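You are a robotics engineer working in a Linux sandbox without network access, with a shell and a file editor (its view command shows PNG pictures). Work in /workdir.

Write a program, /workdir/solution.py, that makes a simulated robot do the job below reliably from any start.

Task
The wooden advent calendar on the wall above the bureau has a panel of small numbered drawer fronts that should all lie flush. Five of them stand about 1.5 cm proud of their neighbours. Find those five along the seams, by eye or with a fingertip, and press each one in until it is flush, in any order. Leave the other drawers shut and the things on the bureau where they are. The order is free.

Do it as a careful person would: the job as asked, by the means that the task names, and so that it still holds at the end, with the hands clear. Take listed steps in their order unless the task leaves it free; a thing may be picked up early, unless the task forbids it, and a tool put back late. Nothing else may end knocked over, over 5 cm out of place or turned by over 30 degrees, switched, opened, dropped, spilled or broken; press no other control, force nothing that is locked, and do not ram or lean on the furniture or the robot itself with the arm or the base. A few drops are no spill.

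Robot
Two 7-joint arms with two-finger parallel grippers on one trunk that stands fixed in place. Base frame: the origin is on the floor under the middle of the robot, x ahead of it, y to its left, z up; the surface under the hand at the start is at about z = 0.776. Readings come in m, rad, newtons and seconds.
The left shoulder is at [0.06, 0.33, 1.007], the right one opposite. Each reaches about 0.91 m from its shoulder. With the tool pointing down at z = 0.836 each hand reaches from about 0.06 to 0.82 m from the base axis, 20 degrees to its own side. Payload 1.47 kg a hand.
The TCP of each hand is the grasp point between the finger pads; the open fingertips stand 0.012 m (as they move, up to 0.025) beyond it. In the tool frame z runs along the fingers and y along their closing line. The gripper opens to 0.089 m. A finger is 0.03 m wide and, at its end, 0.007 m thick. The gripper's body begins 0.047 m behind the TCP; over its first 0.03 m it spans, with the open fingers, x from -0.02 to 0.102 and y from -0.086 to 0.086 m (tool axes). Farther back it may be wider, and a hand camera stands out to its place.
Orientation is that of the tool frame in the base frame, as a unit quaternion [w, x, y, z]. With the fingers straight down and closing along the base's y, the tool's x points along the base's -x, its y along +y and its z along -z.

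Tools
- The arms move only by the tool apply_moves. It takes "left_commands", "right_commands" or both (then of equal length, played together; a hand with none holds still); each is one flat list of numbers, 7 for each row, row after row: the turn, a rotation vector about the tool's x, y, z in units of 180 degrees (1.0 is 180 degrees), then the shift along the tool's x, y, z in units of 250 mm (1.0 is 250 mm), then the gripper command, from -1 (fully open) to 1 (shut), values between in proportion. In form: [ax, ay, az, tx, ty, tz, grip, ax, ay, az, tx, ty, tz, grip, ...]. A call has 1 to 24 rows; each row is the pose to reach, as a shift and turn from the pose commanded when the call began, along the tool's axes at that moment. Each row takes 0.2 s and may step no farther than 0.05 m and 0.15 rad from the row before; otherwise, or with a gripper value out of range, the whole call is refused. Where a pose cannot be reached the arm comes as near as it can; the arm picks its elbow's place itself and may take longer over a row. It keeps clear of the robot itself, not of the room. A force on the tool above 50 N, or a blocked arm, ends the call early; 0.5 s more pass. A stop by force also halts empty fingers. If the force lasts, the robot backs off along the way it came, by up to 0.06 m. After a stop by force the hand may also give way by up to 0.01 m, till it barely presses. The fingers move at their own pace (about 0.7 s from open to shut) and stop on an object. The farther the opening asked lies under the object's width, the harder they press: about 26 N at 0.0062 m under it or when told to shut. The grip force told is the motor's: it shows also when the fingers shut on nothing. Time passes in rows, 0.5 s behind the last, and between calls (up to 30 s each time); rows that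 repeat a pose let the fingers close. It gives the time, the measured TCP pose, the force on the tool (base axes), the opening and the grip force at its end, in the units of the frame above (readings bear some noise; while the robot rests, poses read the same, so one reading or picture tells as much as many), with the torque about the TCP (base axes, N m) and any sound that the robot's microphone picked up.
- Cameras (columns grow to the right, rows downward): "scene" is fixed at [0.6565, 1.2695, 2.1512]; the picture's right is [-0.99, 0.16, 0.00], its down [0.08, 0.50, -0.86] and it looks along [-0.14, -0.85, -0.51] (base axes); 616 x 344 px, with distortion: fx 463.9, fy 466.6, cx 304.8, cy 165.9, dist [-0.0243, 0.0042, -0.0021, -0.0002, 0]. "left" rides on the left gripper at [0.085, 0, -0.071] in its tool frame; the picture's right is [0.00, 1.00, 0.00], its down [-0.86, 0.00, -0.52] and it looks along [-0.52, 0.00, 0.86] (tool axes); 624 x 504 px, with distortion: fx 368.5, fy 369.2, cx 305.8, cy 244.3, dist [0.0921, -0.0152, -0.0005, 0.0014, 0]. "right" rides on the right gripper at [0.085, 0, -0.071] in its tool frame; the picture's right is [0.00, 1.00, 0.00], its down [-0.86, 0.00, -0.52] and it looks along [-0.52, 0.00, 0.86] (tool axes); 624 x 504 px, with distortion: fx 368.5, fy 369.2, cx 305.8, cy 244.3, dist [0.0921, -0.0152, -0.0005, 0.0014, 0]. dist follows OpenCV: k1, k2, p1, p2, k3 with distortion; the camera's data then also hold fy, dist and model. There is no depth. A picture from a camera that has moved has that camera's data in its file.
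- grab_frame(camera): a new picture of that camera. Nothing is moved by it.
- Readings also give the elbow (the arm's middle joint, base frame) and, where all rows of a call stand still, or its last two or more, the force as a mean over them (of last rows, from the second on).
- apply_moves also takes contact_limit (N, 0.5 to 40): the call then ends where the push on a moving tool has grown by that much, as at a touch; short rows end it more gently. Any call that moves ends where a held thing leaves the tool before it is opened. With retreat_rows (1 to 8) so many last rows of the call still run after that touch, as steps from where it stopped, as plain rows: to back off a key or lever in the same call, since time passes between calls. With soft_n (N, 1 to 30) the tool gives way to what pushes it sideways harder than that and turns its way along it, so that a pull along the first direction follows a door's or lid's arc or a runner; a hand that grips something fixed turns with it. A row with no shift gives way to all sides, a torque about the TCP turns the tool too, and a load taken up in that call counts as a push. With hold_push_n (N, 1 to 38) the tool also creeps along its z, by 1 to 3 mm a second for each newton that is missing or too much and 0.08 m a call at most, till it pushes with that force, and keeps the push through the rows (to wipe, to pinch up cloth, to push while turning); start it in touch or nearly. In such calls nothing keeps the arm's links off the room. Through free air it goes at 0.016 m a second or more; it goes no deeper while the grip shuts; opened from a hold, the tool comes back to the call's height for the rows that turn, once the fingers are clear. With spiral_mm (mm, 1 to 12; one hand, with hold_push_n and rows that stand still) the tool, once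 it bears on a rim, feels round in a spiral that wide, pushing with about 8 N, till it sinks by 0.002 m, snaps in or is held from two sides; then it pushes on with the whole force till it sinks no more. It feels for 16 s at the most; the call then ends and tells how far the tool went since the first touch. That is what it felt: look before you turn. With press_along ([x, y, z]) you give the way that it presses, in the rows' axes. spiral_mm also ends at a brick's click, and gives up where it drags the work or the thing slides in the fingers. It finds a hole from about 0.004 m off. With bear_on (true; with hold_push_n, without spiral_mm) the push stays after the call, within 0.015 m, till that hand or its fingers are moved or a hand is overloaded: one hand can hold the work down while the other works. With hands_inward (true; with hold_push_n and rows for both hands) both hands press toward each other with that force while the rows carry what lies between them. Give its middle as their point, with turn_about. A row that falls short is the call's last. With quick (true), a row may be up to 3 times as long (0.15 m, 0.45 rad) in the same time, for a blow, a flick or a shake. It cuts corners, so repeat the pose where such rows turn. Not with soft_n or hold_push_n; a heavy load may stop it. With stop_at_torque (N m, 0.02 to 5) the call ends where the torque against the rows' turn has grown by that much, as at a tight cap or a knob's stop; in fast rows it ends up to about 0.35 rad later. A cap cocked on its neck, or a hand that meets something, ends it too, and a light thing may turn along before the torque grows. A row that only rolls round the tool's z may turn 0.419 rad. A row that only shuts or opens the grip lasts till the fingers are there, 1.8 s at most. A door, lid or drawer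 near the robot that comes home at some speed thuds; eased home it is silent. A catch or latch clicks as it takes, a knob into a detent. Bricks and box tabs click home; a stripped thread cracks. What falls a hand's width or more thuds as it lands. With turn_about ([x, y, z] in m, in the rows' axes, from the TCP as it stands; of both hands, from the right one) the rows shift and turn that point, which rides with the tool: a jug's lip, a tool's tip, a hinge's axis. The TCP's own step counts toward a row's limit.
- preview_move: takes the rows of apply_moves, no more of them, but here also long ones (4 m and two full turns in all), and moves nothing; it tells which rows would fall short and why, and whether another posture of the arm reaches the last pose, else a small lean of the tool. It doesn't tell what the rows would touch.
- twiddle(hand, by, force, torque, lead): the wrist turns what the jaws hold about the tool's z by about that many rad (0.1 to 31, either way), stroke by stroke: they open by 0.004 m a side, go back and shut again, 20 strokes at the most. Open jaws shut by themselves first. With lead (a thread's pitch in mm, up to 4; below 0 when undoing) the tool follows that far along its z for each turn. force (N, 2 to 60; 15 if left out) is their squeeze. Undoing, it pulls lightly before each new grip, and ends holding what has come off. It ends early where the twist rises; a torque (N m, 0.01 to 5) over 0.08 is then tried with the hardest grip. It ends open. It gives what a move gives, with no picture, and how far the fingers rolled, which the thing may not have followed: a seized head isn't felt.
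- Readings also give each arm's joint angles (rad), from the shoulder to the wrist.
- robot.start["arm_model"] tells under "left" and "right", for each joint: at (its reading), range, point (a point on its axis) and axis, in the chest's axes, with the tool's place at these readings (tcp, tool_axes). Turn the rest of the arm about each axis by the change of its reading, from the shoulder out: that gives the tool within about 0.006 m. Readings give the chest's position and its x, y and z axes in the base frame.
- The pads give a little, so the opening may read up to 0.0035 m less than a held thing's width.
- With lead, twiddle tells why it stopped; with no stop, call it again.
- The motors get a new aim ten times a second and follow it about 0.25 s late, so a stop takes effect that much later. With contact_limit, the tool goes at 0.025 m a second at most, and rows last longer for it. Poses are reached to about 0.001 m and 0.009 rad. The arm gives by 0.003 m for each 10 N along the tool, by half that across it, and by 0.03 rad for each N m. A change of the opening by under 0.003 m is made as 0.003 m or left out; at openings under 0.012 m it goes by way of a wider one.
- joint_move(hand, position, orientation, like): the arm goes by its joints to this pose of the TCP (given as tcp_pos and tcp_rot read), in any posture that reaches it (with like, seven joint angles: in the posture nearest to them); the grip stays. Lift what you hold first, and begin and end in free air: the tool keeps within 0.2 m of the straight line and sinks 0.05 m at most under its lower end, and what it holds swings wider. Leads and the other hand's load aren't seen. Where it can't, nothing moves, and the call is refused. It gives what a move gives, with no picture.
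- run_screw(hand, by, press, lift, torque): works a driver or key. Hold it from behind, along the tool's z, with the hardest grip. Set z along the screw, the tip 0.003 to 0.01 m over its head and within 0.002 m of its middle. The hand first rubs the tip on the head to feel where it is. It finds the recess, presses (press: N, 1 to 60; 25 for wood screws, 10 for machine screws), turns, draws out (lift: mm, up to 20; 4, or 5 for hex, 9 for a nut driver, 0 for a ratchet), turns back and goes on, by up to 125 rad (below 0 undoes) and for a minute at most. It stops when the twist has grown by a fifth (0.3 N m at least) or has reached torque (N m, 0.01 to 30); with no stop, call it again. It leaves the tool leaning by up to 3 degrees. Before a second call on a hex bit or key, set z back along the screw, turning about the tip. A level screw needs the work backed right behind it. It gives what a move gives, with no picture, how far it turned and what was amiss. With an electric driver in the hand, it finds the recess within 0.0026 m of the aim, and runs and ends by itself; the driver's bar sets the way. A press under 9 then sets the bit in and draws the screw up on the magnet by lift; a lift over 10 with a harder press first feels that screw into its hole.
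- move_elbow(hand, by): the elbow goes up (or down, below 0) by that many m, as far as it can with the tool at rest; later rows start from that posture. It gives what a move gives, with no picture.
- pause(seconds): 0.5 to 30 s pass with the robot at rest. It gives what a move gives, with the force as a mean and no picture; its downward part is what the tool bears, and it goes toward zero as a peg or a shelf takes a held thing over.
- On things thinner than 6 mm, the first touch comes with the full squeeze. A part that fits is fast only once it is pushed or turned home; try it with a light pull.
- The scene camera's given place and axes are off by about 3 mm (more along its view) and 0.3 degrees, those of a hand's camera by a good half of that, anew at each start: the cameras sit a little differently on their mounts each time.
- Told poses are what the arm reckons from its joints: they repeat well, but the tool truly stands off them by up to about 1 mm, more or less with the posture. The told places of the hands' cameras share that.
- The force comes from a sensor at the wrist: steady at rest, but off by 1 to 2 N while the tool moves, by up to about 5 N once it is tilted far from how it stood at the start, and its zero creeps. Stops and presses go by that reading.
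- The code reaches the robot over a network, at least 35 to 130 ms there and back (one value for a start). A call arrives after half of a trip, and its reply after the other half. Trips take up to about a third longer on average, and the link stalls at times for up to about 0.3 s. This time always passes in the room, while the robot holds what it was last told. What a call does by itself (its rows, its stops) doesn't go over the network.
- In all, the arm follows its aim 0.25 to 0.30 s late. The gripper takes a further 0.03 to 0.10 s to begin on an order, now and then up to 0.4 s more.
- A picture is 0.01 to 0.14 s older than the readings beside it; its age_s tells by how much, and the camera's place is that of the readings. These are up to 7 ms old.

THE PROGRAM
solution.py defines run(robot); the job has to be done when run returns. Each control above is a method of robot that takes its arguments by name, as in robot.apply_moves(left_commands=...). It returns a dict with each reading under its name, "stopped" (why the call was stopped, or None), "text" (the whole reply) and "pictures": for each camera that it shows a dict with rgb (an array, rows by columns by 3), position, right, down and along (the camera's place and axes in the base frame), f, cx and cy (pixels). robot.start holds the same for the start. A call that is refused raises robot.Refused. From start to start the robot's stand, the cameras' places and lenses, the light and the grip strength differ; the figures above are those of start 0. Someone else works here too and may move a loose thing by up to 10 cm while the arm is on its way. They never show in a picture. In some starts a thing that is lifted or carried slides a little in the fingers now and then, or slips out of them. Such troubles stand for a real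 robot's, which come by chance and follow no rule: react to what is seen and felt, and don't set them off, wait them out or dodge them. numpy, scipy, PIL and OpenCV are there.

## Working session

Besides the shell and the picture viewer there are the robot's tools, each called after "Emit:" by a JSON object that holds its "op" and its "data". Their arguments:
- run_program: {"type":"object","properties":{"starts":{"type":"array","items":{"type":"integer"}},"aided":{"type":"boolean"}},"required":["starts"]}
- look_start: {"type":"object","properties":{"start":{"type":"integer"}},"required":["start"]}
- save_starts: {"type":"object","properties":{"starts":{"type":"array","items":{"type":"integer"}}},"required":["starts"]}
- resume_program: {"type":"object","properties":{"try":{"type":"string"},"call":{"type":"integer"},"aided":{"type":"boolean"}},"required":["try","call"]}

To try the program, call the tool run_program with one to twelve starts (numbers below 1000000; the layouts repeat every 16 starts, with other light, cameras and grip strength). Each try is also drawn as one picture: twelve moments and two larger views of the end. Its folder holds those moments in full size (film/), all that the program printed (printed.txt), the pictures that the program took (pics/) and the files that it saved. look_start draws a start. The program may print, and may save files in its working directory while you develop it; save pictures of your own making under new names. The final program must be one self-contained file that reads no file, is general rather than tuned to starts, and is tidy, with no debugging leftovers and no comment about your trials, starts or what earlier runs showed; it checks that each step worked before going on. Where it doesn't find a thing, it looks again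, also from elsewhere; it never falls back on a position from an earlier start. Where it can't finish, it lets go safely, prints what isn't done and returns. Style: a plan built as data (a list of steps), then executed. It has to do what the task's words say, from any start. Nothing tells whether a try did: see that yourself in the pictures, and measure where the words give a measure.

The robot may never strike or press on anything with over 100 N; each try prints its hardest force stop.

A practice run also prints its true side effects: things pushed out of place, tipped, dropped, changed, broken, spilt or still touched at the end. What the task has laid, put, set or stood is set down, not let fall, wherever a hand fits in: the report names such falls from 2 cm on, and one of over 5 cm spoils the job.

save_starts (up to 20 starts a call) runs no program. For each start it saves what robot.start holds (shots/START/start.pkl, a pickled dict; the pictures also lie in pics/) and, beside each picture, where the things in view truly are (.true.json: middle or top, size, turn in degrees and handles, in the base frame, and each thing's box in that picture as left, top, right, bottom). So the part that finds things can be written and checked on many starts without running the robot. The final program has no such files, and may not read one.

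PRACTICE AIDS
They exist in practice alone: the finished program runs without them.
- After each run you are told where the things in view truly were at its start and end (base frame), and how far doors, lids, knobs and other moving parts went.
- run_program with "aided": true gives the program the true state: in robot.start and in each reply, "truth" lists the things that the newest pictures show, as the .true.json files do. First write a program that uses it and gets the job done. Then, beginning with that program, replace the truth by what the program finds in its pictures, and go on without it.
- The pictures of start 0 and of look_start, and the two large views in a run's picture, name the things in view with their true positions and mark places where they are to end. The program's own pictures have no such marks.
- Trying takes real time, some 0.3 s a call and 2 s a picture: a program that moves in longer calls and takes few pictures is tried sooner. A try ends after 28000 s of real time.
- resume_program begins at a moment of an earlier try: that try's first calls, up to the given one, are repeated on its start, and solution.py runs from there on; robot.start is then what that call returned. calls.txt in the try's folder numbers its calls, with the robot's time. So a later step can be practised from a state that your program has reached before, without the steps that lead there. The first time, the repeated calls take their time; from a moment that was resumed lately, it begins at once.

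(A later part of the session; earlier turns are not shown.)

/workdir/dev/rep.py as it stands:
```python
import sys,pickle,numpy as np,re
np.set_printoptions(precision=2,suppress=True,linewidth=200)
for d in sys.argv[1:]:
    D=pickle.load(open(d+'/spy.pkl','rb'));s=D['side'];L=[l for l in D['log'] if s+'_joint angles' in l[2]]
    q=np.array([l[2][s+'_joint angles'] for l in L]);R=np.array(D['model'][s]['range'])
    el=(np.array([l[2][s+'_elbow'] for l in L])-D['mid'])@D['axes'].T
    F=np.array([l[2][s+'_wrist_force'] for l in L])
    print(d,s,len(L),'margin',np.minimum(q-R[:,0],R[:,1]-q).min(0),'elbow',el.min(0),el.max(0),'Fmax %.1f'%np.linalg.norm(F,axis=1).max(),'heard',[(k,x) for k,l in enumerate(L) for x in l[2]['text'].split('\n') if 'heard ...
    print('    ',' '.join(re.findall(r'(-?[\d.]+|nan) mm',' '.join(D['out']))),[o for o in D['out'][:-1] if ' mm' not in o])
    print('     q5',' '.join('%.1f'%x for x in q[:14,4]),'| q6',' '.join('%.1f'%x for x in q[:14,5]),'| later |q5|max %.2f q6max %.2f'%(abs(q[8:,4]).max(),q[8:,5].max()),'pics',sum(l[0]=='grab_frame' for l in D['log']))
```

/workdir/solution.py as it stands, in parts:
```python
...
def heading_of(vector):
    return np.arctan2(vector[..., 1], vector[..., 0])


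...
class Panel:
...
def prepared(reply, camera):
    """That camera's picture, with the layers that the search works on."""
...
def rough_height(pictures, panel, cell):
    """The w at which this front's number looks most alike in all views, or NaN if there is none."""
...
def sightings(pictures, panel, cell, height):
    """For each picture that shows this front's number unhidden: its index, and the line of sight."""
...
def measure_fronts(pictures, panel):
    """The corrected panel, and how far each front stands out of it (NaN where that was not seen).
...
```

```bash
cd /workdir && cat solution.py && diff solution.py dev/v2.py && ls runs dev
```

```text
"""Press the proud drawers of the advent calendar flush.

The panel is found by its pattern of green fronts. One hand's camera then views it
from several places, and the parallax of each number tells how far that front stands
out. Each proud front is eased in with the shut fingertips, just above its knob, and
the panel is measured again.

Panel frame: u to the right, v up, w out of the wall, from the middle of the flush fronts.
"""
from dataclasses import dataclass
from itertools import combinations, permutations

import cv2
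import numpy as np
from scipy.ndimage import map_coordinates
from scipy.optimize import least_squares, minimize
from scipy.spatial.transform import Rotation

UP = np.array([0.0, 0.0, 1.0])

# The calendar (m).
ROWS, COLUMNS = 4, 6
PITCH = np.array([0.078, 0.062])
CELLS = [(row, column) for row in range(ROWS) for column in range(COLUMNS)]
MIDDLES = np.array([(c - (COLUMNS - 1) / 2, (ROWS - 1) / 2 - r) for r, c in CELLS]) * PITCH
GREEN = np.array([(c - r) % 3 == 0 for r, c in CELLS])
NUMBERS = MIDDLES + (0.0, 0.012)            # where the numbers are printed
NUMBER_HALF = np.array([0.021, 0.011])
PROUD_COUNT = 5
PROUD_FROM = 0.006          # a front that stands out farther than this needs pressing
FLUSH_WITHIN = 0.0015       # a pressed front has to end this near its neighbours

# The hand (tool axes, m).
CAMERA = np.array([0.085, 0.0, -0.071])
FINGERTIP = np.array([0.0, 0.0, 0.025])     # middle of the shut fingers' end
FINGERTIP_HALF = np.array([0.013, 0.007])
OPEN, SHUT = -1.0, 1.0
REACH = 1.0
MAX_ROWS = 24
ROW_TURN = 0.12             # rad

# Views: the u looked at, the camera's v and w, and the tool's dip below level (degrees).
FAR_VIEWS = [(-0.08, 0.24, 0.28, 18), (0.08, 0.24, 0.28, 18)]
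NEAR_VIEWS = [(-0.13, 0.16, 0.21, -9), (0.13, 0.16, 0.21, -9),
              (0.13, 0.09, 0.21, -10), (0.0, 0.09, 0.21, -10), (-0.13, 0.09, 0.21, -10),
              (-0.13, 0.015, 0.19, -4), (0.0, 0.015, 0.19, -4), (0.13, 0.015, 0.19, -4)]
EXTRA_VIEWS = [(0.15, 0.06, 0.20, -2), (0.07, 0.04, 0.20, -4), (-0.07, 0.04, 0.20, -4), (-0.15, 0.06, 0.20, -2),
               (-0.08, 0.13, 0.23, -7), (0.08, 0.13, 0.23, -7)]
PATTERN_MATCH = 0.4         # least correlation that counts as the panel
NUMBER_MATCH = 0.8          # least correlation that counts as the same number in two views
LEAST_PARALLAX = 0.2        # difference in slope between two lines of sight that gives a height
SIGHT_ERROR = 0.0007        # rad
MOUNT_ERROR = np.repeat([0.002, 0.003], 3)  # shift (m) and turn (rad)
POSE_ERROR = np.repeat([0.0003, 0.0007], 3)

# Pressing.
PRESS_ABOVE = 0.022         # over a front's middle: between its knob and the one above
PRESS_DIP = -6              # tipped up, so that only the fingers' lower edge touches
PRESS_LEAN = 0.25           # largest sideways angle to the drawers' way (rad)
STANDOFF = 0.075            # clear of all knobs
HOME_WITHIN = 0.007         # how well touch and sight agree on the flush plane
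PUSHES = (8, 18, 38)        # N; a harder push is used only where the lighter one fails


class Unfinished(Exception):
    """A step that could not be done."""


# ---------------------------------------------------------------- geometry

def level(angle):
    """The level unit vector(s) of that heading."""
    return np.stack([np.cos(angle), np.sin(angle), np.zeros_like(angle)], axis=-1)


def heading_of(vector):
    return np.arctan2(vector[..., 1], vector[..., 0])


def wrapped(angle):
    return (angle + np.pi) % (2 * np.pi) - np.pi


def pointing(heading, dip_degrees):
    """Tool orientation with the fingers along the heading and the camera on top."""
    dip = np.radians(dip_degrees)
    z = np.cos(dip) * level(heading) - np.sin(dip) * UP
    y = level(heading - np.pi / 2)
    return Rotation.from_matrix(np.column_stack([np.cross(y, z), y, z]))


@dataclass
class Panel:
    middle: np.ndarray
    heading: float          # of the way into the wall

    @property
    def axes(self):
        return np.array([level(self.heading - np.pi / 2), UP, -level(self.heading)])

    def to_base(self, points):
        """Base frame places of (u, v) or (u, v, w) points."""
        points = np.asarray(points)
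        return self.middle + points @ self.axes[:points.shape[-1]]

    def height_of(self, place):
        return float((place - self.middle) @ self.axes[2])


def name_of(cell):
    row, column = CELLS[cell]
    return f"row {row + 1} column {column + 1}"


# ---------------------------------------------------------------- pictures

def project(picture, places):
    """Columns and rows of base frame places, and whether the picture shows them."""
    offset = places - picture["position"]
    depth = np.maximum(offset @ picture["along"], 1e-3)
    x = np.clip(offset @ picture["right"] / depth, -1.4, 1.4)
    y = np.clip(offset @ picture["down"] / depth, -1.4, 1.4)
    k1, k2, p1, p2, k3 = picture["dist"]
    r2 = x * x + y * y
    gain = 1 + r2 * (k1 + r2 * (k2 + r2 * k3))
    column = picture["cx"] + picture["f"] * (x * gain + 2 * p1 * x * y + p2 * (r2 + 2 * x * x))
    row = picture["cy"] + picture["fy"] * (y * gain + 2 * p2 * x * y + p1 * (r2 + 2 * y * y))
    height, width = picture["light"].shape
    shown = (column >= 0) & (column <= width - 1) & (row >= 0) & (row <= height - 1)
    if picture["on_hand"]:
        behind_open_finger = (y > 0.13) & (np.abs(x) > 0.35) & (np.abs(x) < 0.43 + 0.75 * y)
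        shown &= ~behind_open_finger
    return column, row, shown


def rays(picture, pixels):
    lens = np.array([[picture["f"], 0, picture["cx"]], [0, picture["fy"], picture["cy"]], [0, 0, 1]])
    flat = cv2.undistortPoints(pixels.reshape(-1, 1, 2), lens, picture["dist"]).reshape(-1, 2)
    return flat @ np.array([picture["right"], picture["down"]]) + picture["along"]


def prepared(reply, camera):
    """That camera's picture, with the layers that the search works on."""
    picture = dict(reply["pictures"][camera], on_hand=camera != "scene")
    picture.setdefault("fy", picture["f"])
    picture["dist"] = np.asarray(picture.get("dist", np.zeros(5)), float)
    rgb = cv2.GaussianBlur(np.asarray(picture["rgb"], np.float32), (0, 0), 0.8)
    red, green, blue = np.log(rgb + 10).transpose(2, 0, 1)
    picture["light"] = rgb.mean(axis=2)
    picture["tint"] = green - red
    bright = picture["light"] >= np.median(picture["light"])
    picture["green"] = np.minimum(*[green - other - np.clip(np.median((green - other)[bright]), -0.2, 0.2)
                                    for other in (red, blue)])
    return picture


def sample(layer, column, row):
    return map_coordinates(layer, [row, column], order=1, mode="nearest")


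def correlation(a, b, weight):
    """Weighted normalised correlation along the last axis."""
    total = weight.sum(axis=-1, keepdims=True) + 1e-9
    a = a - (a * weight).sum(axis=-1, keepdims=True) / total
    b = b - (b * weight).sum(axis=-1, keepdims=True) / total
    spread = (a * a * weight).sum(axis=-1) * (b * b * weight).sum(axis=-1)
    return (a * b * weight).sum(axis=-1) / np.sqrt(spread + 1e-9)


# ---------------------------------------------------------------- finding the panel

def pattern(on_front, on_seam=()):
    """Rows of (u, v, tint, light): the panel's look at these places about each front."""
    spots = []
    for middle, green in zip(MIDDLES, GREEN):
        spots += [(*(middle + at), float(green), 0.35 if green else 1.0) for at in on_front]
        spots += [(*(middle + at), -0.7, 0.2) for at in on_seam]
    return np.array(spots)


ROUGH_PATTERN = pattern([(-0.02, 0.0), (0.02, 0.0)])
FINE_PATTERN = pattern(
    [(u, v) for u in (-0.031, -0.022, -0.012, 0.012, 0.022, 0.031) for v in np.linspace(-0.022, 0.022, 5)
     if abs(u) > 0.02 or v < 0],
    [PITCH * at for side in (-0.5, 0.5) for along in (-0.3, 0.3) for at in ((side, along), (along, side))])


def pattern_match(picture, poses, spots):
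    """For poses (x, y, z, heading): how like the pattern the picture is, and the share in view."""
    poses = np.atleast_2d(poses)
    across = level(poses[:, 3] - np.pi / 2)
    places = poses[:, None, :3] + spots[:, :1] * across[:, None] + spots[:, 1:2] * UP
    column, row, shown = project(picture, places)
    tint = correlation(sample(picture["tint"], column, row), spots[:, 2], shown)
    light = correlation(sample(picture["light"], column, row), spots[:, 3], shown)
    return 0.6 * tint + 0.4 * light, shown.mean(axis=1)


def green_patches(picture, most=40):
    """Middles (pixels) of the larger green patches."""
    found = []
    for threshold in (0.45, 0.3, 0.15):
        mask = cv2.morphologyEx(np.uint8(picture["green"] > threshold), cv2.MORPH_OPEN, np.ones((3, 3)))
        _, _, stats, middles = cv2.connectedComponentsWithStats(mask, connectivity=4)
        for area, middle in zip(stats[1:, cv2.CC_STAT_AREA], middles[1:]):
            if all(np.linalg.norm(middle - other) > 0.2 * np.sqrt(area) for _, other in found):
                found.append((area, middle))
    found.sort(key=lambda patch: -patch[0])
    return np.array([middle for _, middle in found[:most]])


def candidate_poses(picture):
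    """Every upright pose that lays two green fronts on two green patches of the picture."""
    patches = green_patches(picture)
    if len(patches) < 2:
        return np.empty((0, 4))
    sights = rays(picture, patches)
    first, second = (sights[index] for index in np.triu_indices(len(sights), 1))
    poses = []
    with np.errstate(all="ignore"):
        for one, other in permutations(MIDDLES[GREEN], 2):
            du, dv = other - one
            if abs(du) < 1.5 * PITCH[0]:
                continue
            # With the first front at a given range, the level step to the second is range * slope + start.
            slope = (second * first[:, 2:] / second[:, 2:] - first)[:, :2]
            start = (second * dv / second[:, 2:])[:, :2]
            a, b, c = (slope ** 2).sum(1), (slope * start).sum(1), (start ** 2).sum(1) - du ** 2
            for sign in (-1, 1):
                distance = ((-b + sign * np.sqrt(b * b - a * c)) / a)[:, None]
                across = heading_of((distance * slope + start) / du)
                middle = picture["position"] + distance * first - one[0] * level(across) - one[1] * UP
                poses.append(np.column_stack([middle, across + np.pi / 2])[distance[:, 0] > 0.1])
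    poses = np.concatenate(poses)
    return poses[np.isfinite(poses).all(axis=1)]


def fit_pattern(pictures, pose, moves):
    """The best matching pose near this one, changed only by multiples of the given moves."""
    shares = [pattern_match(picture, pose, FINE_PATTERN)[1][0] for picture in pictures]

    def mismatch(amounts):
        return -sum(share * pattern_match(picture, pose + amounts @ moves, FINE_PATTERN)[0][0]
                    for picture, share in zip(pictures, shares))

    simplex = np.vstack([np.zeros(len(moves)), np.eye(len(moves))])
    best = minimize(mismatch, simplex[0], method="Nelder-Mead",
                    options=dict(initial_simplex=simplex, xatol=0.02, fatol=1e-4, maxfev=300))
    return pose + best.x @ moves


def find_panel(pictures, shoulders):
    """The likeliest panel that faces a shoulder within its reach, and how well it matches."""
    def quality(poses, spots):
        matches = [pattern_match(picture, poses, spots) for picture in pictures]
        return np.mean([match * np.sqrt(share) for match, share in matches], axis=0)

    def faces(poses, place, least):
        return ((poses[:, :3] - place) * level(poses[:, 3])).sum(axis=1) > least

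    poses = np.concatenate([candidate_poses(picture) for picture in pictures])
    workable = np.any([faces(poses, shoulder, 0.25) & (np.linalg.norm(poses[:, :3] - shoulder, axis=1) < REACH)
                       for shoulder in shoulders], axis=0)
    poses = poses[workable & faces(poses, pictures[0]["position"], 0.1)]
    if not len(poses):
        return None, 0.0
    poses = poses[np.argsort(-quality(poses, ROUGH_PATTERN))[:200]]
    fitted = []
    for pose in poses[np.argsort(-quality(poses, FINE_PATTERN))[:8]]:
        sight = pose[:3] - pictures[0]["position"]
        shifts = [0.03 * sight, 0.006 * level(heading_of(sight) + np.pi / 2), 0.006 * UP]
        fitted.append(fit_pattern(pictures, pose, np.array([[*s, 0] for s in shifts] + [[0, 0, 0, 0.04]])))
    best = fitted[np.argmax(quality(np.array(fitted), FINE_PATTERN))]
    # The panel's two halves look alike, so its place is sure only where both of them match.
    left = FINE_PATTERN[:, 0] < 0
    return Panel(best[:3], best[3]), min(quality(best, FINE_PATTERN[half])[0] for half in (left, ~left))


# ---------------------------------------------------------------- measuring the fronts

def number_patch(step, margin=0):
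    """A grid of (u, v, 0) offsets that covers a front's number, and so many steps more all round."""
    across, up = np.round(NUMBER_HALF / step).astype(int) + margin
    v, u = np.mgrid[-up:up + 1, -across:across + 1] * step
    return np.stack([u, v, np.zeros_like(u)], axis=-1)


def rough_height(pictures, panel, cell):
    """The w at which this front's number looks most alike in all views, or NaN if there is none."""
    heights = np.arange(-0.015, 0.032, 0.001)
    patch = panel.to_base(number_patch(0.0014).reshape(-1, 3) + (*NUMBERS[cell], 0))
    places = patch + heights[:, None, None] * panel.axes[2]
    views = []
    for picture in pictures:
        column, row, shown = project(picture, places)
        if shown.mean() > 0.8:
            views.append((sample(picture["light"], column, row), shown))
    if len(views) < 2:
        return np.nan
    curves = np.array([correlation(a, b, shown_a & shown_b)
                       for (a, shown_a), (b, shown_b) in combinations(views, 2)])
    # Pairs in which a knob or a neighbour hides the number agree badly and count for little.
    curve = np.average(curves, axis=0, weights=np.maximum(curves.max(axis=1), 0.01) ** 4)
    return heights[np.argmax(curve)] if curve.max() > 0.4 else np.nan


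def peak_offset(before, top, after):
    return (after - before) / (2 * (2 * top - before - after) + 1e-9)


def sightings(pictures, panel, cell, height):
    """For each picture that shows this front's number unhidden: its index, and the line of sight."""
    step, slack = 0.0007, 8
    middle = np.array([*NUMBERS[cell], height])
    places = panel.to_base(middle + number_patch(step, slack))
    core = np.s_[slack:-slack, slack:-slack]
    views = {}
    for index, picture in enumerate(pictures):
        column, row, shown = project(picture, places)
        if shown[core].mean() > 0.97:
            views[index] = sample(picture["light"], column, row)
    if len(views) < 2:
        return []
    matches = [{index: cv2.matchTemplate(view, model[core], cv2.TM_CCOEFF_NORMED) for index, view in views.items()}
               for model in views.values()]
    found = []
    for index, match in max(matches, key=lambda each: sum(m.max() for m in each.values())).items():
< truncated lines 329-357 >
...bs(rough - np.nanmedian(rough)) < PROUD_FROM, 0.005, 1.0)

    def unpack(x):
        plane, mount, poses, numbers = np.split(x, np.cumsum([4, 6, 6 * len(pictures)]))
        fitted = Panel(panel.to_base(plane[:3]), panel.heading + plane[3])
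        return fitted, mount, poses.reshape(-1, 6), numbers.reshape(-1, 3)

    def misfit(x):
        fitted, mount, poses, numbers = unpack(x)
        places = fitted.to_base(numbers + np.pad(NUMBERS, ((0, 0), (0, 1))))[cells]
        error = mount + poses[indices]
        due = np.einsum("nij,nj->ni", frames[indices], places - eyes[indices]) - error[:, :3]
        due -= np.cross(error[:, 3:], due)
        off = due[:, :2] / due[:, 2:] - sights[:, :2] / sights[:, 2:]
        return np.concatenate([off / SIGHT_ERROR, mount / MOUNT_ERROR, poses / POSE_ERROR, numbers / freedom], axis=None)

    start = np.zeros(10 + 6 * len(pictures) + 3 * len(CELLS))
    fitted, mount, poses, numbers = unpack(least_squares(misfit, start, x_scale=0.001, loss="soft_l1", f_scale=2).x)
    basis = np.column_stack([np.ones(len(known)), MIDDLES[known]])
    flush = least_squares(lambda plane: numbers[known, 2] - basis @ plane, np.zeros(3), loss="cauchy", f_scale=0.0005)
    heights[known] = flush.fun

    corrected = []
    for picture, frame, error in zip(pictures, frames, mount + poses):
        right, down, along = Rotation.from_rotvec(error[3:]).as_matrix().T @ frame
        corrected.append(dict(picture, position=picture["position"] + error[:3] @ frame,
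                              right=right, down=down, along=along))
    pose = fit_pattern(corrected, np.array([*fitted.to_base([0, 0, flush.x[0]]), fitted.heading - flush.x[1]]),
                       np.array([[*(0.002 * axis), 0] for axis in fitted.axes[:2]]))
    return Panel(pose[:3], pose[3]), heights


# ---------------------------------------------------------------- the arms

class Arm:
    """One arm, with its latest readings."""

    def __init__(self, robot, side):
        self.robot, self.side = robot, side
        self.reply = robot.start
        self.grip = OPEN
        self.model = robot.start["arm_model"][side]
        self.shoulder = (np.array(robot.start["chest position"])
                         + np.array(self.model["point"][0]) @ np.array(robot.start["chest axes"]))
        self.outward = np.sign(self.shoulder[1])

    @property
    def position(self):
        return np.array(self.reply[f"{self.side}_tcp_pos"])

    @property
    def rotation(self):
        return Rotation.from_quat(np.roll(self.reply[f"{self.side}_tcp_rot"], -1))

    @property
    def joints(self):
        return np.array(self.reply[f"{self.side}_joint angles"])

    def tool_pose(self, joints):
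        """The tool's place and orientation, in the chest's axes, at these joint angles."""
        model = self.model
        place, rotation = np.array(model["tcp"]), Rotation.from_matrix(np.transpose(model["tool_axes"]))
        for point, axis, angle in reversed(list(zip(model["point"], model["axis"], joints - model["at"]))):
            turn = Rotation.from_rotvec(np.multiply(axis, angle))
            place, rotation = point + turn.apply(place - point), turn * rotation
        return place, rotation

    def look(self):
        return prepared(self.robot.grab_frame(camera=self.side), self.side)

    def follow(self, path, **options):
        """Go through poses, of which the first is the present one; tells whether a touch ended it."""
        for first in range(0, len(path) - 1, MAX_ROWS):
            origin, back = path[first][0], path[first][1].inv()
            rows = [[*((back * rotation).as_rotvec() / np.pi), *(back.apply(place - origin) / 0.25), self.grip]
                    for place, rotation in path[first + 1:first + 1 + MAX_ROWS]]
            self.reply = self.robot.apply_moves(**{f"{self.side}_commands": np.ravel(rows).tolist()}, **options)
            if self.reply["stopped"]:
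                return True
        return False

    def shift(self, by, turn=(0.0, 0.0, 0.0), step=0.025, **options):
        """Shift (base axes) and turn (tool axes) in even rows; tells whether a touch ended it."""
        count = int(max(1, np.ceil(np.linalg.norm(by) / step), np.ceil(np.linalg.norm(turn) / ROW_TURN)))
        return self.follow([(self.position + share * by, self.rotation * Rotation.from_rotvec(np.multiply(turn, share)))
                            for share in np.linspace(0, 1, count + 1)], **options)

    def move_to(self, position, rotation, within=0.02):
        """Go straight to a pose through free air; tells whether the hand got there."""
        for _ in range(2):
            if self.shift(position - self.position, (self.rotation.inv() * rotation).as_rotvec()):
                raise Unfinished(f"the {self.side} arm was stopped on its way: {self.reply['stopped']}")
            if (np.linalg.norm(position - self.position) < within
                    and (self.rotation.inv() * rotation).magnitude() < 10 * within):
                return True
        return False

    def swing_to(self, heading):
        """Swing the hand round its own shoulder, drawn in."""
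        turn = Rotation.from_rotvec(UP * wrapped(heading - heading_of(self.position - self.shoulder)))
        place = self.shoulder + 0.27 * level(heading) + UP * (self.position - self.shoulder)[2]
        return self.move_to(place, turn * self.rotation)

    def turn_wrist(self, angles):
        """Bring the last three joints to these angles, with the rest of the arm where it is."""
        goal = np.concatenate([self.joints[:4], angles])
        count = int(max(1, np.ceil(np.abs(goal - self.joints).sum() / ROW_TURN)))
        if self.follow([self.tool_pose(joints) for joints in np.linspace(self.joints, goal, count + 1)]):
            raise Unfinished(f"the {self.side} wrist was stopped while turning: {self.reply['stopped']}")

    def centre_wrist(self):
        """Roll the last joint to the middle of its range, which brings the camera to the outside."""
        self.turn_wrist([*self.joints[4:6], 0.0])

    def wrist_is_raised(self):
        twist, bend, _ = self.joints[4:]
        return abs(twist) < 1.5 and bend < -0.3

    def raise_wrist(self):
        """Bend the wrist upward untwisted: twisted over, it meets its limits and the elbow swings wide."""
        for _ in range(3):
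            if self.wrist_is_raised():
                break
            self.turn_wrist([0.0, self.joints[5], 0.0])
            self.turn_wrist([0.0, -0.6, 0.0])
        return self.wrist_is_raised()


# ---------------------------------------------------------------- the job

class Job:
    """What is known so far, and the steps. A step may return further steps, which are done next."""

    def __init__(self, robot):
        self.robot = robot
        self.arms = [Arm(robot, "left"), Arm(robot, "right")]
        self.arm = None         # the one that works
        self.panel = None
        self.pictures = []      # taken since a drawer was last touched
        self.pressed = set()
        self.proud = None       # fronts not yet seen or felt to be flush

    def recognise(self, pictures):
        panel, match = find_panel(pictures, [arm.shoulder for arm in self.arms])
        if match >= PATTERN_MATCH:
            self.panel = panel
        return match >= PATTERN_MATCH

    def facing(self, place, lean, dip):
        """Tool orientation into the panel, leaning by at most so much toward the way the arm comes."""
        wanted = wrapped(heading_of(place - self.arm.shoulder) - self.panel.heading)
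        angle = np.clip(wanted, -lean, lean)
        return pointing(self.panel.heading + angle, dip), angle

    def view_pose(self, view):
        u, v, w, dip = view
        rotation, lean = self.facing(self.panel.to_base([u, v]), 0.35, dip)
        return self.panel.to_base([u + w * np.tan(lean), v, w]) - rotation.apply(CAMERA), rotation

    def tip_height(self):
        """The w of the shut fingers' foremost corner."""
        corner = np.abs(self.arm.rotation.inv().apply(self.panel.axes[2])[:2]) @ FINGERTIP_HALF
        return self.panel.height_of(self.arm.position + self.arm.rotation.apply(FINGERTIP)) - corner

    def tip_to(self, height, **options):
        """Move along the drawers' way to that w; tells whether a touch ended it."""
        return self.arm.shift((height - self.tip_height()) * self.panel.axes[2], **options)

    def find_calendar(self):
        """Find the panel in the scene picture, else with the arms aside, else with the hands' cameras."""
        if self.recognise([prepared(self.robot.start, "scene")]):
            return
        for arm in self.arms:
            self.put_aside(arm)
        if self.recognise([prepared(self.robot.grab_frame(camera="scene"), "scene")]):
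            return
        for angle in (-0.3, 0.3, 0.9, 1.5):
            for arm in self.arms:
                heading = angle * arm.outward
                if arm.rotation.apply([0, 0, 1])[2] < -0.9:
                    arm.swing_to(heading)
                    arm.centre_wrist()
                arm.move_to(arm.shoulder + 0.29 * level(heading) + 0.3 * UP, pointing(heading, 20))
                if self.recognise([arm.look()]):
                    return
        raise Unfinished("the calendar was not found")

    def put_aside(self, arm):
        """Take a hand that hangs before the trunk over to its own side."""
        if heading_of(arm.position - arm.shoulder) * arm.outward < -0.15 and not arm.swing_to(0.0):
            raise Unfinished(f"the {arm.side} hand could not be put aside")

    def choose_hand(self):
        self.arm, idle = sorted(self.arms, key=lambda arm: np.linalg.norm(arm.shoulder - self.panel.middle))
        self.put_aside(idle)
        self.arm.centre_wrist()

    def look_from(self, view):
        """A picture tells its own place, so it serves even if the hand fell short."""
        self.arm.grip = OPEN
        self.arm.move_to(*self.view_pose(view))
        self.pictures.append(self.arm.look())

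    def locate_panel(self):
        """Fix the panel's place from well away, before the hand goes near it."""
        for farther in (0.0, 0.03, 0.06):
            self.pictures = []
            for u, v, w, dip in FAR_VIEWS:
                self.look_from((u, v + farther, w + farther, dip))
            if self.recognise(self.pictures):
                return
        raise Unfinished("the hand's camera does not see the calendar")

    def set_posture(self):
        """Raise the wrist for the work near the panel, out where the hand has room to swing."""
        if not self.arm.wrist_is_raised():
            self.arm.move_to(*self.view_pose(FAR_VIEWS[-1]))
            if not self.arm.raise_wrist():
                raise Unfinished("the arm could not take a safe posture before the calendar")

    def judge(self, pushes, second_look=False):
        """Measure all fronts, and plan the presses that are needed with a check behind them."""
        self.panel, heights = measure_fronts(self.pictures, self.panel)
        proud = [cell for cell, height in enumerate(heights)
                 if height > (FLUSH_WITHIN if cell in self.pressed else PROUD_FROM)]
        unseen = np.flatnonzero(np.isnan(heights))
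        count = len(self.pressed.union(proud))
        if (len(unseen) or count != PROUD_COUNT) and not second_look:
            return [*[("look_from", view) for view in EXTRA_VIEWS], ("judge", pushes, True)]
        self.proud = proud
        for cell in sorted(self.pressed.union(proud)):
            print(f"{name_of(cell)} stands out by {1000 * heights[cell]:.1f} mm")
        if proud and pushes:
            # From the top down, so that no proud knob is beside the camera.
            return [("set_posture",), *[("press", cell, heights[cell], pushes) for cell in proud],
                    *[("look_from", view) for view in reversed(NEAR_VIEWS)], ("judge", pushes[1:])]
        if proud:
            raise Unfinished("pressing did not bring every drawer in")
        if count < PROUD_COUNT:
            raise Unfinished(f"only {count} of the {PROUD_COUNT} proud drawers were found")
        if self.pressed.intersection(unseen):
            raise Unfinished("not every pressed drawer could be checked by eye")
        return []

    def press(self, cell, height, pushes):
        """Ease one front in until it meets its stop. One that fails is left to the next round."""
        place = self.panel.to_base([*(MIDDLES[cell] + (0, PRESS_ABOVE)), STANDOFF])
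        rotation, _ = self.facing(place, PRESS_LEAN, PRESS_DIP)
        self.arm.grip = SHUT
        self.pictures = []
        if not self.arm.move_to(place - rotation.apply(FINGERTIP), rotation, within=0.003):
            print(f"{name_of(cell)}: out of reach")
            return
        if self.arm.reply[f"{self.arm.side}_gripper_width"] > 0.005:
            self.arm.reply = self.robot.pause(seconds=1.0)
        if self.tip_to(height + HOME_WITHIN + 0.002, step=0.005, contact_limit=6):
            print(f"{name_of(cell)}: touched something on the way to the front")
        else:
            self.pressed.add(cell)
            if any(self.push_home(force) for force in pushes):
                self.proud.remove(cell)
                print(f"{name_of(cell)}: pressed to its stop, felt at {1000 * self.tip_height():.1f} mm")
            else:
                print(f"{name_of(cell)}: no stop felt at the flush plane")
        self.tip_to(STANDOFF)

    def push_home(self, force):
        """Push with at most that force, slowly toward the end; tells whether the stop was felt."""
        if self.tip_height() > HOME_WITHIN and self.tip_to(HOME_WITHIN, step=0.0012, contact_limit=force):
            return False
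        give = 0.0004 * force
        touched = self.tip_to(-HOME_WITHIN - give, step=0.0004, contact_limit=force)
        return touched and self.tip_height() < HOME_WITHIN

    def stand_clear(self):
        if self.arm is not None and self.tip_height() < 0.15:
            self.tip_to(0.15)


def run(robot):
    job = Job(robot)
    plan = [("find_calendar",),
            ("choose_hand",),
            ("locate_panel",),
            ("set_posture",),
            *[("look_from", view) for view in NEAR_VIEWS],
            ("judge", PUSHES)]
    try:
        while plan:
            step, *arguments = plan.pop(0)
            plan[:0] = getattr(job, step)(*arguments) or []
        print(f"Done: {len(job.pressed)} drawers pressed flush.")
    except (Unfinished, robot.Refused) as trouble:
        left = "all five" if job.proud is None else ", ".join(map(name_of, job.proud)) or "none known"
        print(f"Not done: {trouble}. Still proud: {left}.")
    job.stand_clear()
dev:
aided1.py
aided2.py
common.py
rect.py
rep.py
spy.py
t_ba.py
t_find.py
t_neg.py
t_st.py
v1.py
v2.py

runs:
004_start1
005_start0
005_start14
005_start15
005_start3
005_start6
005_start8
006_start13
006_start6
007_start11
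007_start19
007_start30
007_start31
008_start17
008_start22
008_start31
```

```bash
cd /workdir && sed -n 325,362p solution.py; ls runs/008_start17 runs/008_start17/pics; cat runs/008_start17/printed.txt; cat dev/spy.py; cat dev/common.py
```

```text
               for model in views.values()]
    found = []
    for index, match in max(matches, key=lambda each: sum(m.max() for m in each.values())).items():
        row, column = np.unravel_index(match.argmax(), match.shape)
        if match[row, column] > NUMBER_MATCH and 0 < min(row, column) and max(row, column) < 2 * slack:
            shift = np.array([column - slack + peak_offset(*match[row, column - 1:column + 2]),
                              row - slack + peak_offset(*match[row - 1:row + 2, column]), 0])
            found.append((index, panel.to_base(middle + step * shift) - pictures[index]["position"]))
    slopes = [panel.axes[:2] @ sight / (panel.axes[2] @ sight) for _, sight in found]
    parallax = max((np.linalg.norm(a - b) for a, b in combinations(slopes, 2)), default=0)
    return found if parallax > LEAST_PARALLAX else []


def measure_fronts(pictures, panel):
    """The corrected panel, and how far each front stands out of it (NaN where that was not seen).

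    The lines of sight to the numbers are fitted all at once, together with the small
    errors of the camera's mount and of the arm's told poses.
    """
    heights = np.full(len(CELLS), np.nan)
    rough = np.array([rough_height(pictures, panel, cell) for cell in range(len(CELLS))])
    seen = [(cell, *sighting) for cell in np.flatnonzero(np.isfinite(rough))
            for sighting in sightings(pictures, panel, cell, rough[cell])]
    known = np.unique([cell for cell, _, _ in seen])
    if len(known) < 0.6 * len(CELLS):
        return panel, heights
    cells, indices, sights = map(np.array, zip(*seen))
    eyes = np.array([picture["position"] for picture in pictures])
    frames = np.array([[picture[axis] for axis in ("right", "down", "along")] for picture in pictures])
    sights = np.einsum("nij,nj->ni", frames[indices], sights)
    freedom = np.full((len(CELLS), 3), 0.002)
    freedom[:, 2] = np.where(np.abs(rough - np.nanmedian(rough)) < PROUD_FROM, 0.005, 1.0)

    def unpack(x):
        plane, mount, poses, numbers = np.split(x, np.cumsum([4, 6, 6 * len(pictures)]))
        fitted = Panel(panel.to_base(plane[:3]), panel.heading + plane[3])
        return fitted, mount, poses.reshape(-1, 6), numbers.reshape(-1, 3)

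runs/008_start17:
calls.txt
film
film.png
pics
printed.txt
solution.py
spy.pkl

runs/008_start17/pics:
000_left.json
000_left.png
000_right.json
000_right.png
000_scene.json
000_scene.png
005_right.json
005_right.png
007_right.json
007_right.png
014_right.json
014_right.png
016_right.json
016_right.png
018_right.json
018_right.png
021_right.json
021_right.png
023_right.json
023_right.png
025_right.json
025_right.png
028_right.json
028_right.png
030_right.json
030_right.png
077_right.json
077_right.png
079_right.json
079_right.png
082_right.json
082_right.png
084_right.json
084_right.png
086_right.json
086_right.png
088_right.json
088_right.png
090_right.json
090_right.png
093_right.json
093_right.png
095_right.json
095_right.png
097_right.json
097_right.png
099_right.json
099_right.png
102_right.json
102_right.png
104_right.json
104_right.png
106_right.json
106_right.png
['Done: 5 drawers pressed flush.']


import pickle
_run, _Job, JOBS = run, Job, []
class Job(_Job):
    def __init__(s, r): super().__init__(r); JOBS.append(s)
class Spy:
    def __init__(s, r): s.r, s.log, s.start, s.Refused = r, [], r.start, r.Refused
    def __getattr__(s, n):
        def f(**k):
            try: o = getattr(s.r, n)(**k)
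            except s.Refused as e: s.log.append((n, k, {'refused': str(e)})); raise
            s.log.append((n, k, {a: b for a, b in o.items() if a != 'pictures'}))
            return o
        return f
def run(robot):
    global print
    s = Spy(robot); out = []; p = print; print = out.append
    try: _run(s)
    finally:
        j = JOBS[-1]; p(out[-1:])
        pickle.dump(dict(log=s.log, out=out, side=j.arm and j.arm.side, mid=j.panel and j.panel.middle, axes=j.panel and j.panel.axes, model=robot.start['arm_model']), open('spy.pkl', 'wb'))
import pickle,json,numpy as np
np.set_printoptions(precision=4,suppress=True,linewidth=200)
NUM=[[11,19,22,10,14,23],[6,24,4,7,13,5],[15,8,2,18,3,16],[20,9,12,21,17,1]]
RC={n:(r,c) for r,row in enumerate(NUM) for c,n in enumerate(row)}
def things(i):
    T={}
    for c in ['scene','left','right']:
        for t in json.load(open(f'/workdir/shots/{i}/pics/000_{c}.true.json'))['things']: T[t['name']]=t
    return T
def start(i): return pickle.load(open(f'/workdir/shots/{i}/start.pkl','rb'))
def true_pose(T):
    """centre of the grid of shut drawer body centres, yaw of the inward direction"""
    from scipy.optimize import least_squares
    D=[(RC[int(n.split()[-1])],t) for n,t in T.items() if n.startswith('advent drawer')]
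    def res(p):
        n=np.array([np.cos(p[3]),np.sin(p[3]),0]);u=np.array([n[1],-n[0],0])
        return np.concatenate([p[:3]+u*(c-2.5)*.078+np.array([0,0,(1.5-r)*.062])-n*t['now']-t['centre'] for (r,c),t in D])
    t=D[0][1]
    s=least_squares(res,[*t['centre'],np.arctan2(-t['axis'][1],-t['axis'][0])])
    return s.x,np.abs(s.fun).max()
```

```bash
cd /workdir/dev && cat ../runs/008_start17/pics/077_right.json; cat > t_unseen.py <<'EOF'
import sys,glob,json,os,numpy as np
from PIL import Image
sys.path.insert(0,'/workdir')
import solution as S, pickle
np.set_printoptions(precision=1,suppress=True,linewidth=200)
def load(f):
    j=json.load(open(f[:-4]+'.json')); j={k:(np.array(v) if isinstance(v,list) else v) for k,v in j.items()}
    j['rgb']=np.array(Image.open(f).convert('RGB')); cam=os.path.basename(f)[4:-4]
    return S.prepared({'pictures':{cam:j}},cam)
for d in sys.argv[1:]:
    sp=pickle.load(open(d+'/spy.pkl','rb'))
    panel=S.Panel(sp['mid'],float(S.heading_of(-sp['axes'][2])))
    fs=sorted(f for f in glob.glob(d+'/pics/*.png') if not os.path.basename(f).startswith('000'))
    P=[load(f) for f in fs]
    for name,ps in (('first',P[2:10]),('check',P[10:18]),('check+',P[10:])):
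        p,h=S.measure_fronts(ps,panel)
        print(d,name); print((1000*h).reshape(4,6))
        rough=np.array([S.rough_height(ps,panel,c) for c in range(24)])
        print(np.array([len(S.sightings(ps,panel,c,rough[c])) if np.isfinite(rough[c]) else -1 for c in range(24)]).reshape(4,6))
EOF
python3 t_unseen.py ../runs/008_*
```

```text
{"position": [0.3983, -0.2649, 1.1615], "right": [0.1952, -0.9807, -0.0036], "down": [-0.442, -0.0846, -0.893], "along": [0.8755, 0.1759, -0.45], "f": 368.5, "cx": 305.8, "cy": 244.3, "fy": 369.2, "dist": [0.0921, -0.0152, -0.0005, 0.0014, 0], "model": "radial", "age_s": 0.025}../runs/008_start17 first
[[-0.1 14.9  0.   0.1 14.6 -0.2]
 [-0.  -0.  15.  -0.1  0.1  nan]
 [ 0.   0.   0.  14.8  0.2  nan]
 [ 0.  15.  -0.  -0.2 -0.   nan]]
[[ 3  3  4  3  2  2]
 [ 3  3  4  3  3 -1]
 [ 4  5  4  4  3  0]
 [ 4  4  4  2  3  0]]
../runs/008_start17 check
[[-0.  -0.1  0.   0.1 -0.5  0. ]
 [-0.   0.   0.   0.   0.2  nan]
 [-0.1  0.1  0.  -0.1  0.1  0. ]
 [-0.   0.   0.1  0.1  0.  -0.7]]
[[3 3 5 3 2 2]
 [3 3 4 3 3 0]
 [5 5 4 4 3 2]
 [4 4 4 4 3 2]]
../runs/008_start17 check+
[[-0.   0.   0.   0.2 -0.4  0. ]
 [-0.1 -0.1  0.1  0.1  0.2 -0.3]
 [-0.1 -0.   0.   0.1  0.1  0. ]
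 [-0.1 -0.   0.   0.1  0.1 -1.1]]
[[ 4  5  7  5  3  3]
 [ 6  7  9  7  6  3]
 [ 9 10  9  8  6  4]
 [ 7  8  8  7  6  3]]
../runs/008_start22 first
[[ 0.1 15.1 -0.2 -0.1 15.2  0.1]
 [ 0.1  0.  15.  -0.   0.   nan]
 [ 0.1 -0.1 -0.1 15.   0.  -0.1]
 [-0.1 14.9 -0.1  0.   0.2  nan]]
[[3 3 5 3 2 2]
 [3 3 4 3 3 0]
 [4 6 4 4 3 2]
 [4 4 4 2 4 0]]
../runs/008_start22 check
[[-0.   0.1 -0.  -0.   0.2  0.2]
 [ 0.  -0.1 -0.1 -0.2  0.   nan]
 [-0.   0.  -0.2  0.   0.1 -0.1]
 [ 0.2  0.1 -0.1 -0.1  0.1  nan]]
[[3 3 5 3 2 2]
 [3 3 4 3 3 0]
 [4 6 4 4 3 2]
 [4 4 4 4 4 0]]
../runs/008_start22 check+
[[-0.1  0.1  0.1  0.   0.1  0.1]
 [ 0.  -0.1  0.  -0.1 -0.  -0.1]
 [ 0.   0.  -0.1 -0.   0.  -0.1]
 [ 0.1  0.1 -0.1 -0.1  0.1  0.2]]
[[ 4  5  7  5  3  3]
 [ 6  7  9  7  6  3]
 [ 8 11 10  8  6  4]
 [ 7  8  8  7  7  2]]
../runs/008_start31 first
[[-0.4 14.7  0.1  0.1 15.1  0.1]
 [ nan -0.1 15.   0.  -0.1  0. ]
 [ nan  0.3  0.2 15.  -0.  -0.2]
 [ nan 14.9 -0.1 -0.  -0.2  0.2]]
[[2 2 3 5 3 3]
 [0 3 3 4 3 3]
 [0 3 4 4 6 5]
 [0 4 4 4 4 4]]
../runs/008_start31 check
[[-0.2 -0.2 -0.   0.1  0.1  0.2]
 [ nan  0.1 -0.1 -0.1 -0.   0. ]
 [ 0.1  0.3 -0.1 -0.1 -0.1 -0.2]
 [ 0.1  0.   0.  -0.1 -0.1  0.2]]
[[2 2 3 5 3 3]
 [0 3 3 4 3 3]
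 [2 3 4 5 6 5]
 [2 4 4 4 4 4]]
../runs/008_start31 check+
[[-0.4 -0.2 -0.   0.1  0.2  0.3]
 [-0.2  0.1  0.1 -0.  -0.  -0. ]
 [ 0.1  0.2 -0.  -0.1 -0.1 -0.2]
 [ 0.4 -0.   0.1 -0.1 -0.1  0. ]]
[[ 3  3  5  7  5  4]
 [ 3  6  7  8  8  7]
 [ 3  6  8 11 11  9]
 [ 3  7  7  8  8  8]]
```

```bash
cd /workdir && cut -c1-60 runs/008_start17/calls.txt | paste - - - | column -t | head -50; python3 dev/rep.py runs/008_start17
```

```text
runs/008_start17 right 60 margin [1.93 0.7  1.25 0.09 1.99 0.08 0.6 ] elbow [ 0.11 -0.02  0.35] [0.31 0.15 0.79] Fmax 6.4 heard [] []
     15.0 14.9 15.1 14.9 14.9 -1.4 -1.2 -1.1 -1.1 -1.5 0.1 -0.4 0.1 0.0 -0.0 []
     q5 -0.1 0.1 0.2 0.1 0.1 0.1 0.1 0.5 -0.2 -0.1 0.2 0.7 0.6 0.3 | q6 2.3 2.3 0.4 0.6 0.5 0.5 -0.6 -0.7 -0.9 -1.2 -1.2 -1.4 -1.5 -1.4 | later |q5|max 1.07 q6max -0.67 pics 24bash: column: command not found
```

```bash
cd /workdir && python3 - <<'EOF'
from PIL import Image
import glob
fs=sorted(glob.glob('runs/008_start17/pics/0[123]*_right.png'))
ims=[Image.open(f).convert('RGB').resize((416,336)) for f in fs]
M=Image.new('RGB',(416*4,336*2))
for i,im in enumerate(ims[:8]): M.paste(im,(416*(i%4),336*(i//4)))
M.save('/tmp/m.png')
EOF
```

```text
(no output)
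```

View /tmp/m.png

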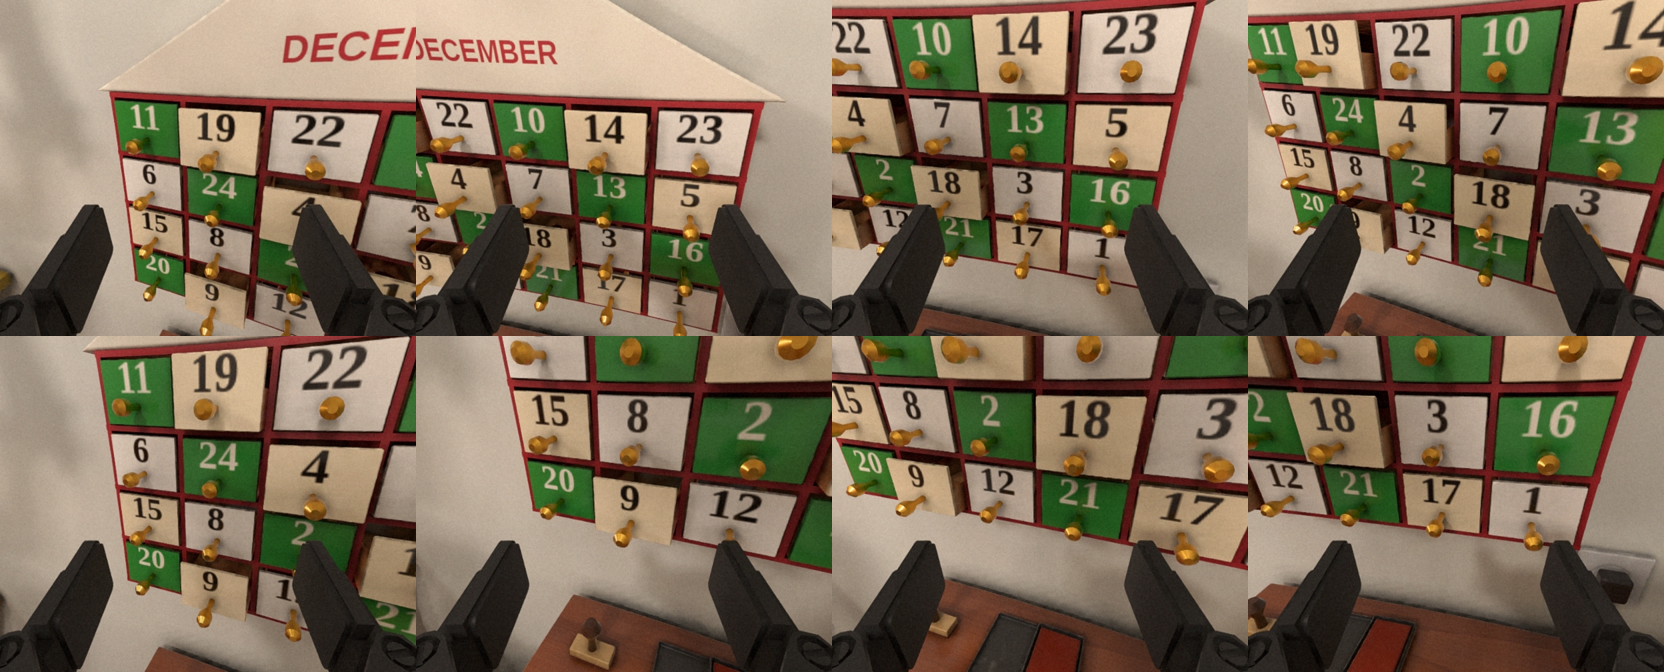

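```bash
cd /workdir && cut -c1-50 runs/008_start17/calls.txt | paste - - - | head -50; python3 - <<'EOF'
import pickle
sp=pickle.load(open('runs/008_start17/spy.pkl','rb'))
print(''.join({'apply_moves':'m','grab_frame':'G','pause':'p'}.get(n,'?') for n,k,o in sp['log']))
print(sp['out'])
EOF
```

```text
1 3.0 s apply_moves	2 7.8 s apply_moves	3 10.6 s apply_moves
4 10.7 s grab_frame	5 12.6 s apply_moves	6 12.6 s grab_frame
7 13.9 s apply_moves	8 14.9 s apply_moves	9 17.7 s apply_moves
10 22.2 s apply_moves	11 22.2 s grab_frame	12 24.9 s apply_moves
13 25.0 s grab_frame	14 26.2 s apply_moves	15 26.3 s grab_frame
16 27.9 s apply_moves	17 28.0 s grab_frame	18 29.9 s apply_moves
19 29.9 s grab_frame	20 31.4 s apply_moves	21 31.5 s grab_frame
22 33.3 s apply_moves	23 33.4 s grab_frame	24 35.0 s apply_moves
25 35.1 s grab_frame	26 39.5 s apply_moves	27 42.1 s apply_moves
28 45.7 s apply_moves	29 51.2 s apply_moves	30 53.8 s apply_moves
31 55.3 s apply_moves	32 58.0 s apply_moves	33 60.6 s apply_moves
34 64.0 s apply_moves	35 69.4 s apply_moves	36 72.2 s apply_moves
37 73.6 s apply_moves	38 75.6 s apply_moves	39 78.2 s apply_moves
40 81.9 s apply_moves	41 87.3 s apply_moves	42 90.0 s apply_moves
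43 91.4 s apply_moves	44 93.0 s apply_moves	45 95.7 s apply_moves
46 99.1 s apply_moves	47 104.5 s apply_moves	48 107.0 s apply_moves
49 108.5 s apply_moves	50 110.5 s apply_moves	51 113.1 s apply_moves
52 116.5 s apply_moves	53 122.0 s apply_moves	54 125.3 s apply_moves
55 126.7 s apply_moves	56 129.5 s apply_moves	57 129.6 s grab_frame
58 131.2 s apply_moves	59 131.3 s grab_frame	60 133.2 s apply_moves
61 133.2 s grab_frame	62 134.7 s apply_moves	63 134.8 s grab_frame
64 136.6 s apply_moves	65 136.7 s grab_frame	66 138.3 s apply_moves
67 138.4 s grab_frame	68 139.7 s apply_moves	69 139.7 s grab_frame
70 142.4 s apply_moves	71 142.4 s grab_frame	72 146.0 s apply_moves
73 146.1 s grab_frame	74 147.3 s apply_moves	75 147.4 s grab_frame
76 149.3 s apply_moves	77 149.3 s grab_frame	78 150.9 s apply_moves
79 151.0 s grab_frame	80 152.6 s apply_moves	81 152.7 s grab_frame
82 154.7 s apply_moves	83 154.8 s grab_frame	84 156.9 s apply_moves
mmmGmGmmmmGmGmGmGmGmGmGmGmmmmmmmmmmmmmmmmmmmmmmmmmmmmmmmGmGmGmGmGmGmGmGmGmGmGmGmGmGm
['row 1 column 2 stands out by 15.0 mm', 'row 1 column 5 stands out by 14.9 mm', 'row 2 column 3 stands out by 15.1 mm', 'row 3 column 4 stands out by 14.9 mm', 'row 4 column 2 stands out by 14.9 mm', 'row 1 column 2: pressed to its stop, felt at -1.4 mm', 'row 1 column 5: pressed to its stop, felt at -1.2 mm', 'row 2 column 3: pressed to its stop, felt at -1.1 mm', 'row 3 column 4: pressed to its stop, felt at -1.1 mm', 'row 4 column 2: pressed to its stop, felt at -1.5 mm', 'row 1 column 2 stands out by 0.1 mm', 'row 1 column 5 stands out by -0.4 mm', 'row 2 column 3 stands out by 0.1 mm', 'row 3 column 4 stands out by 0.0 mm', 'row 4 column 2 stands out by -0.0 mm', 'Done: 5 drawers pressed flush.']
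```

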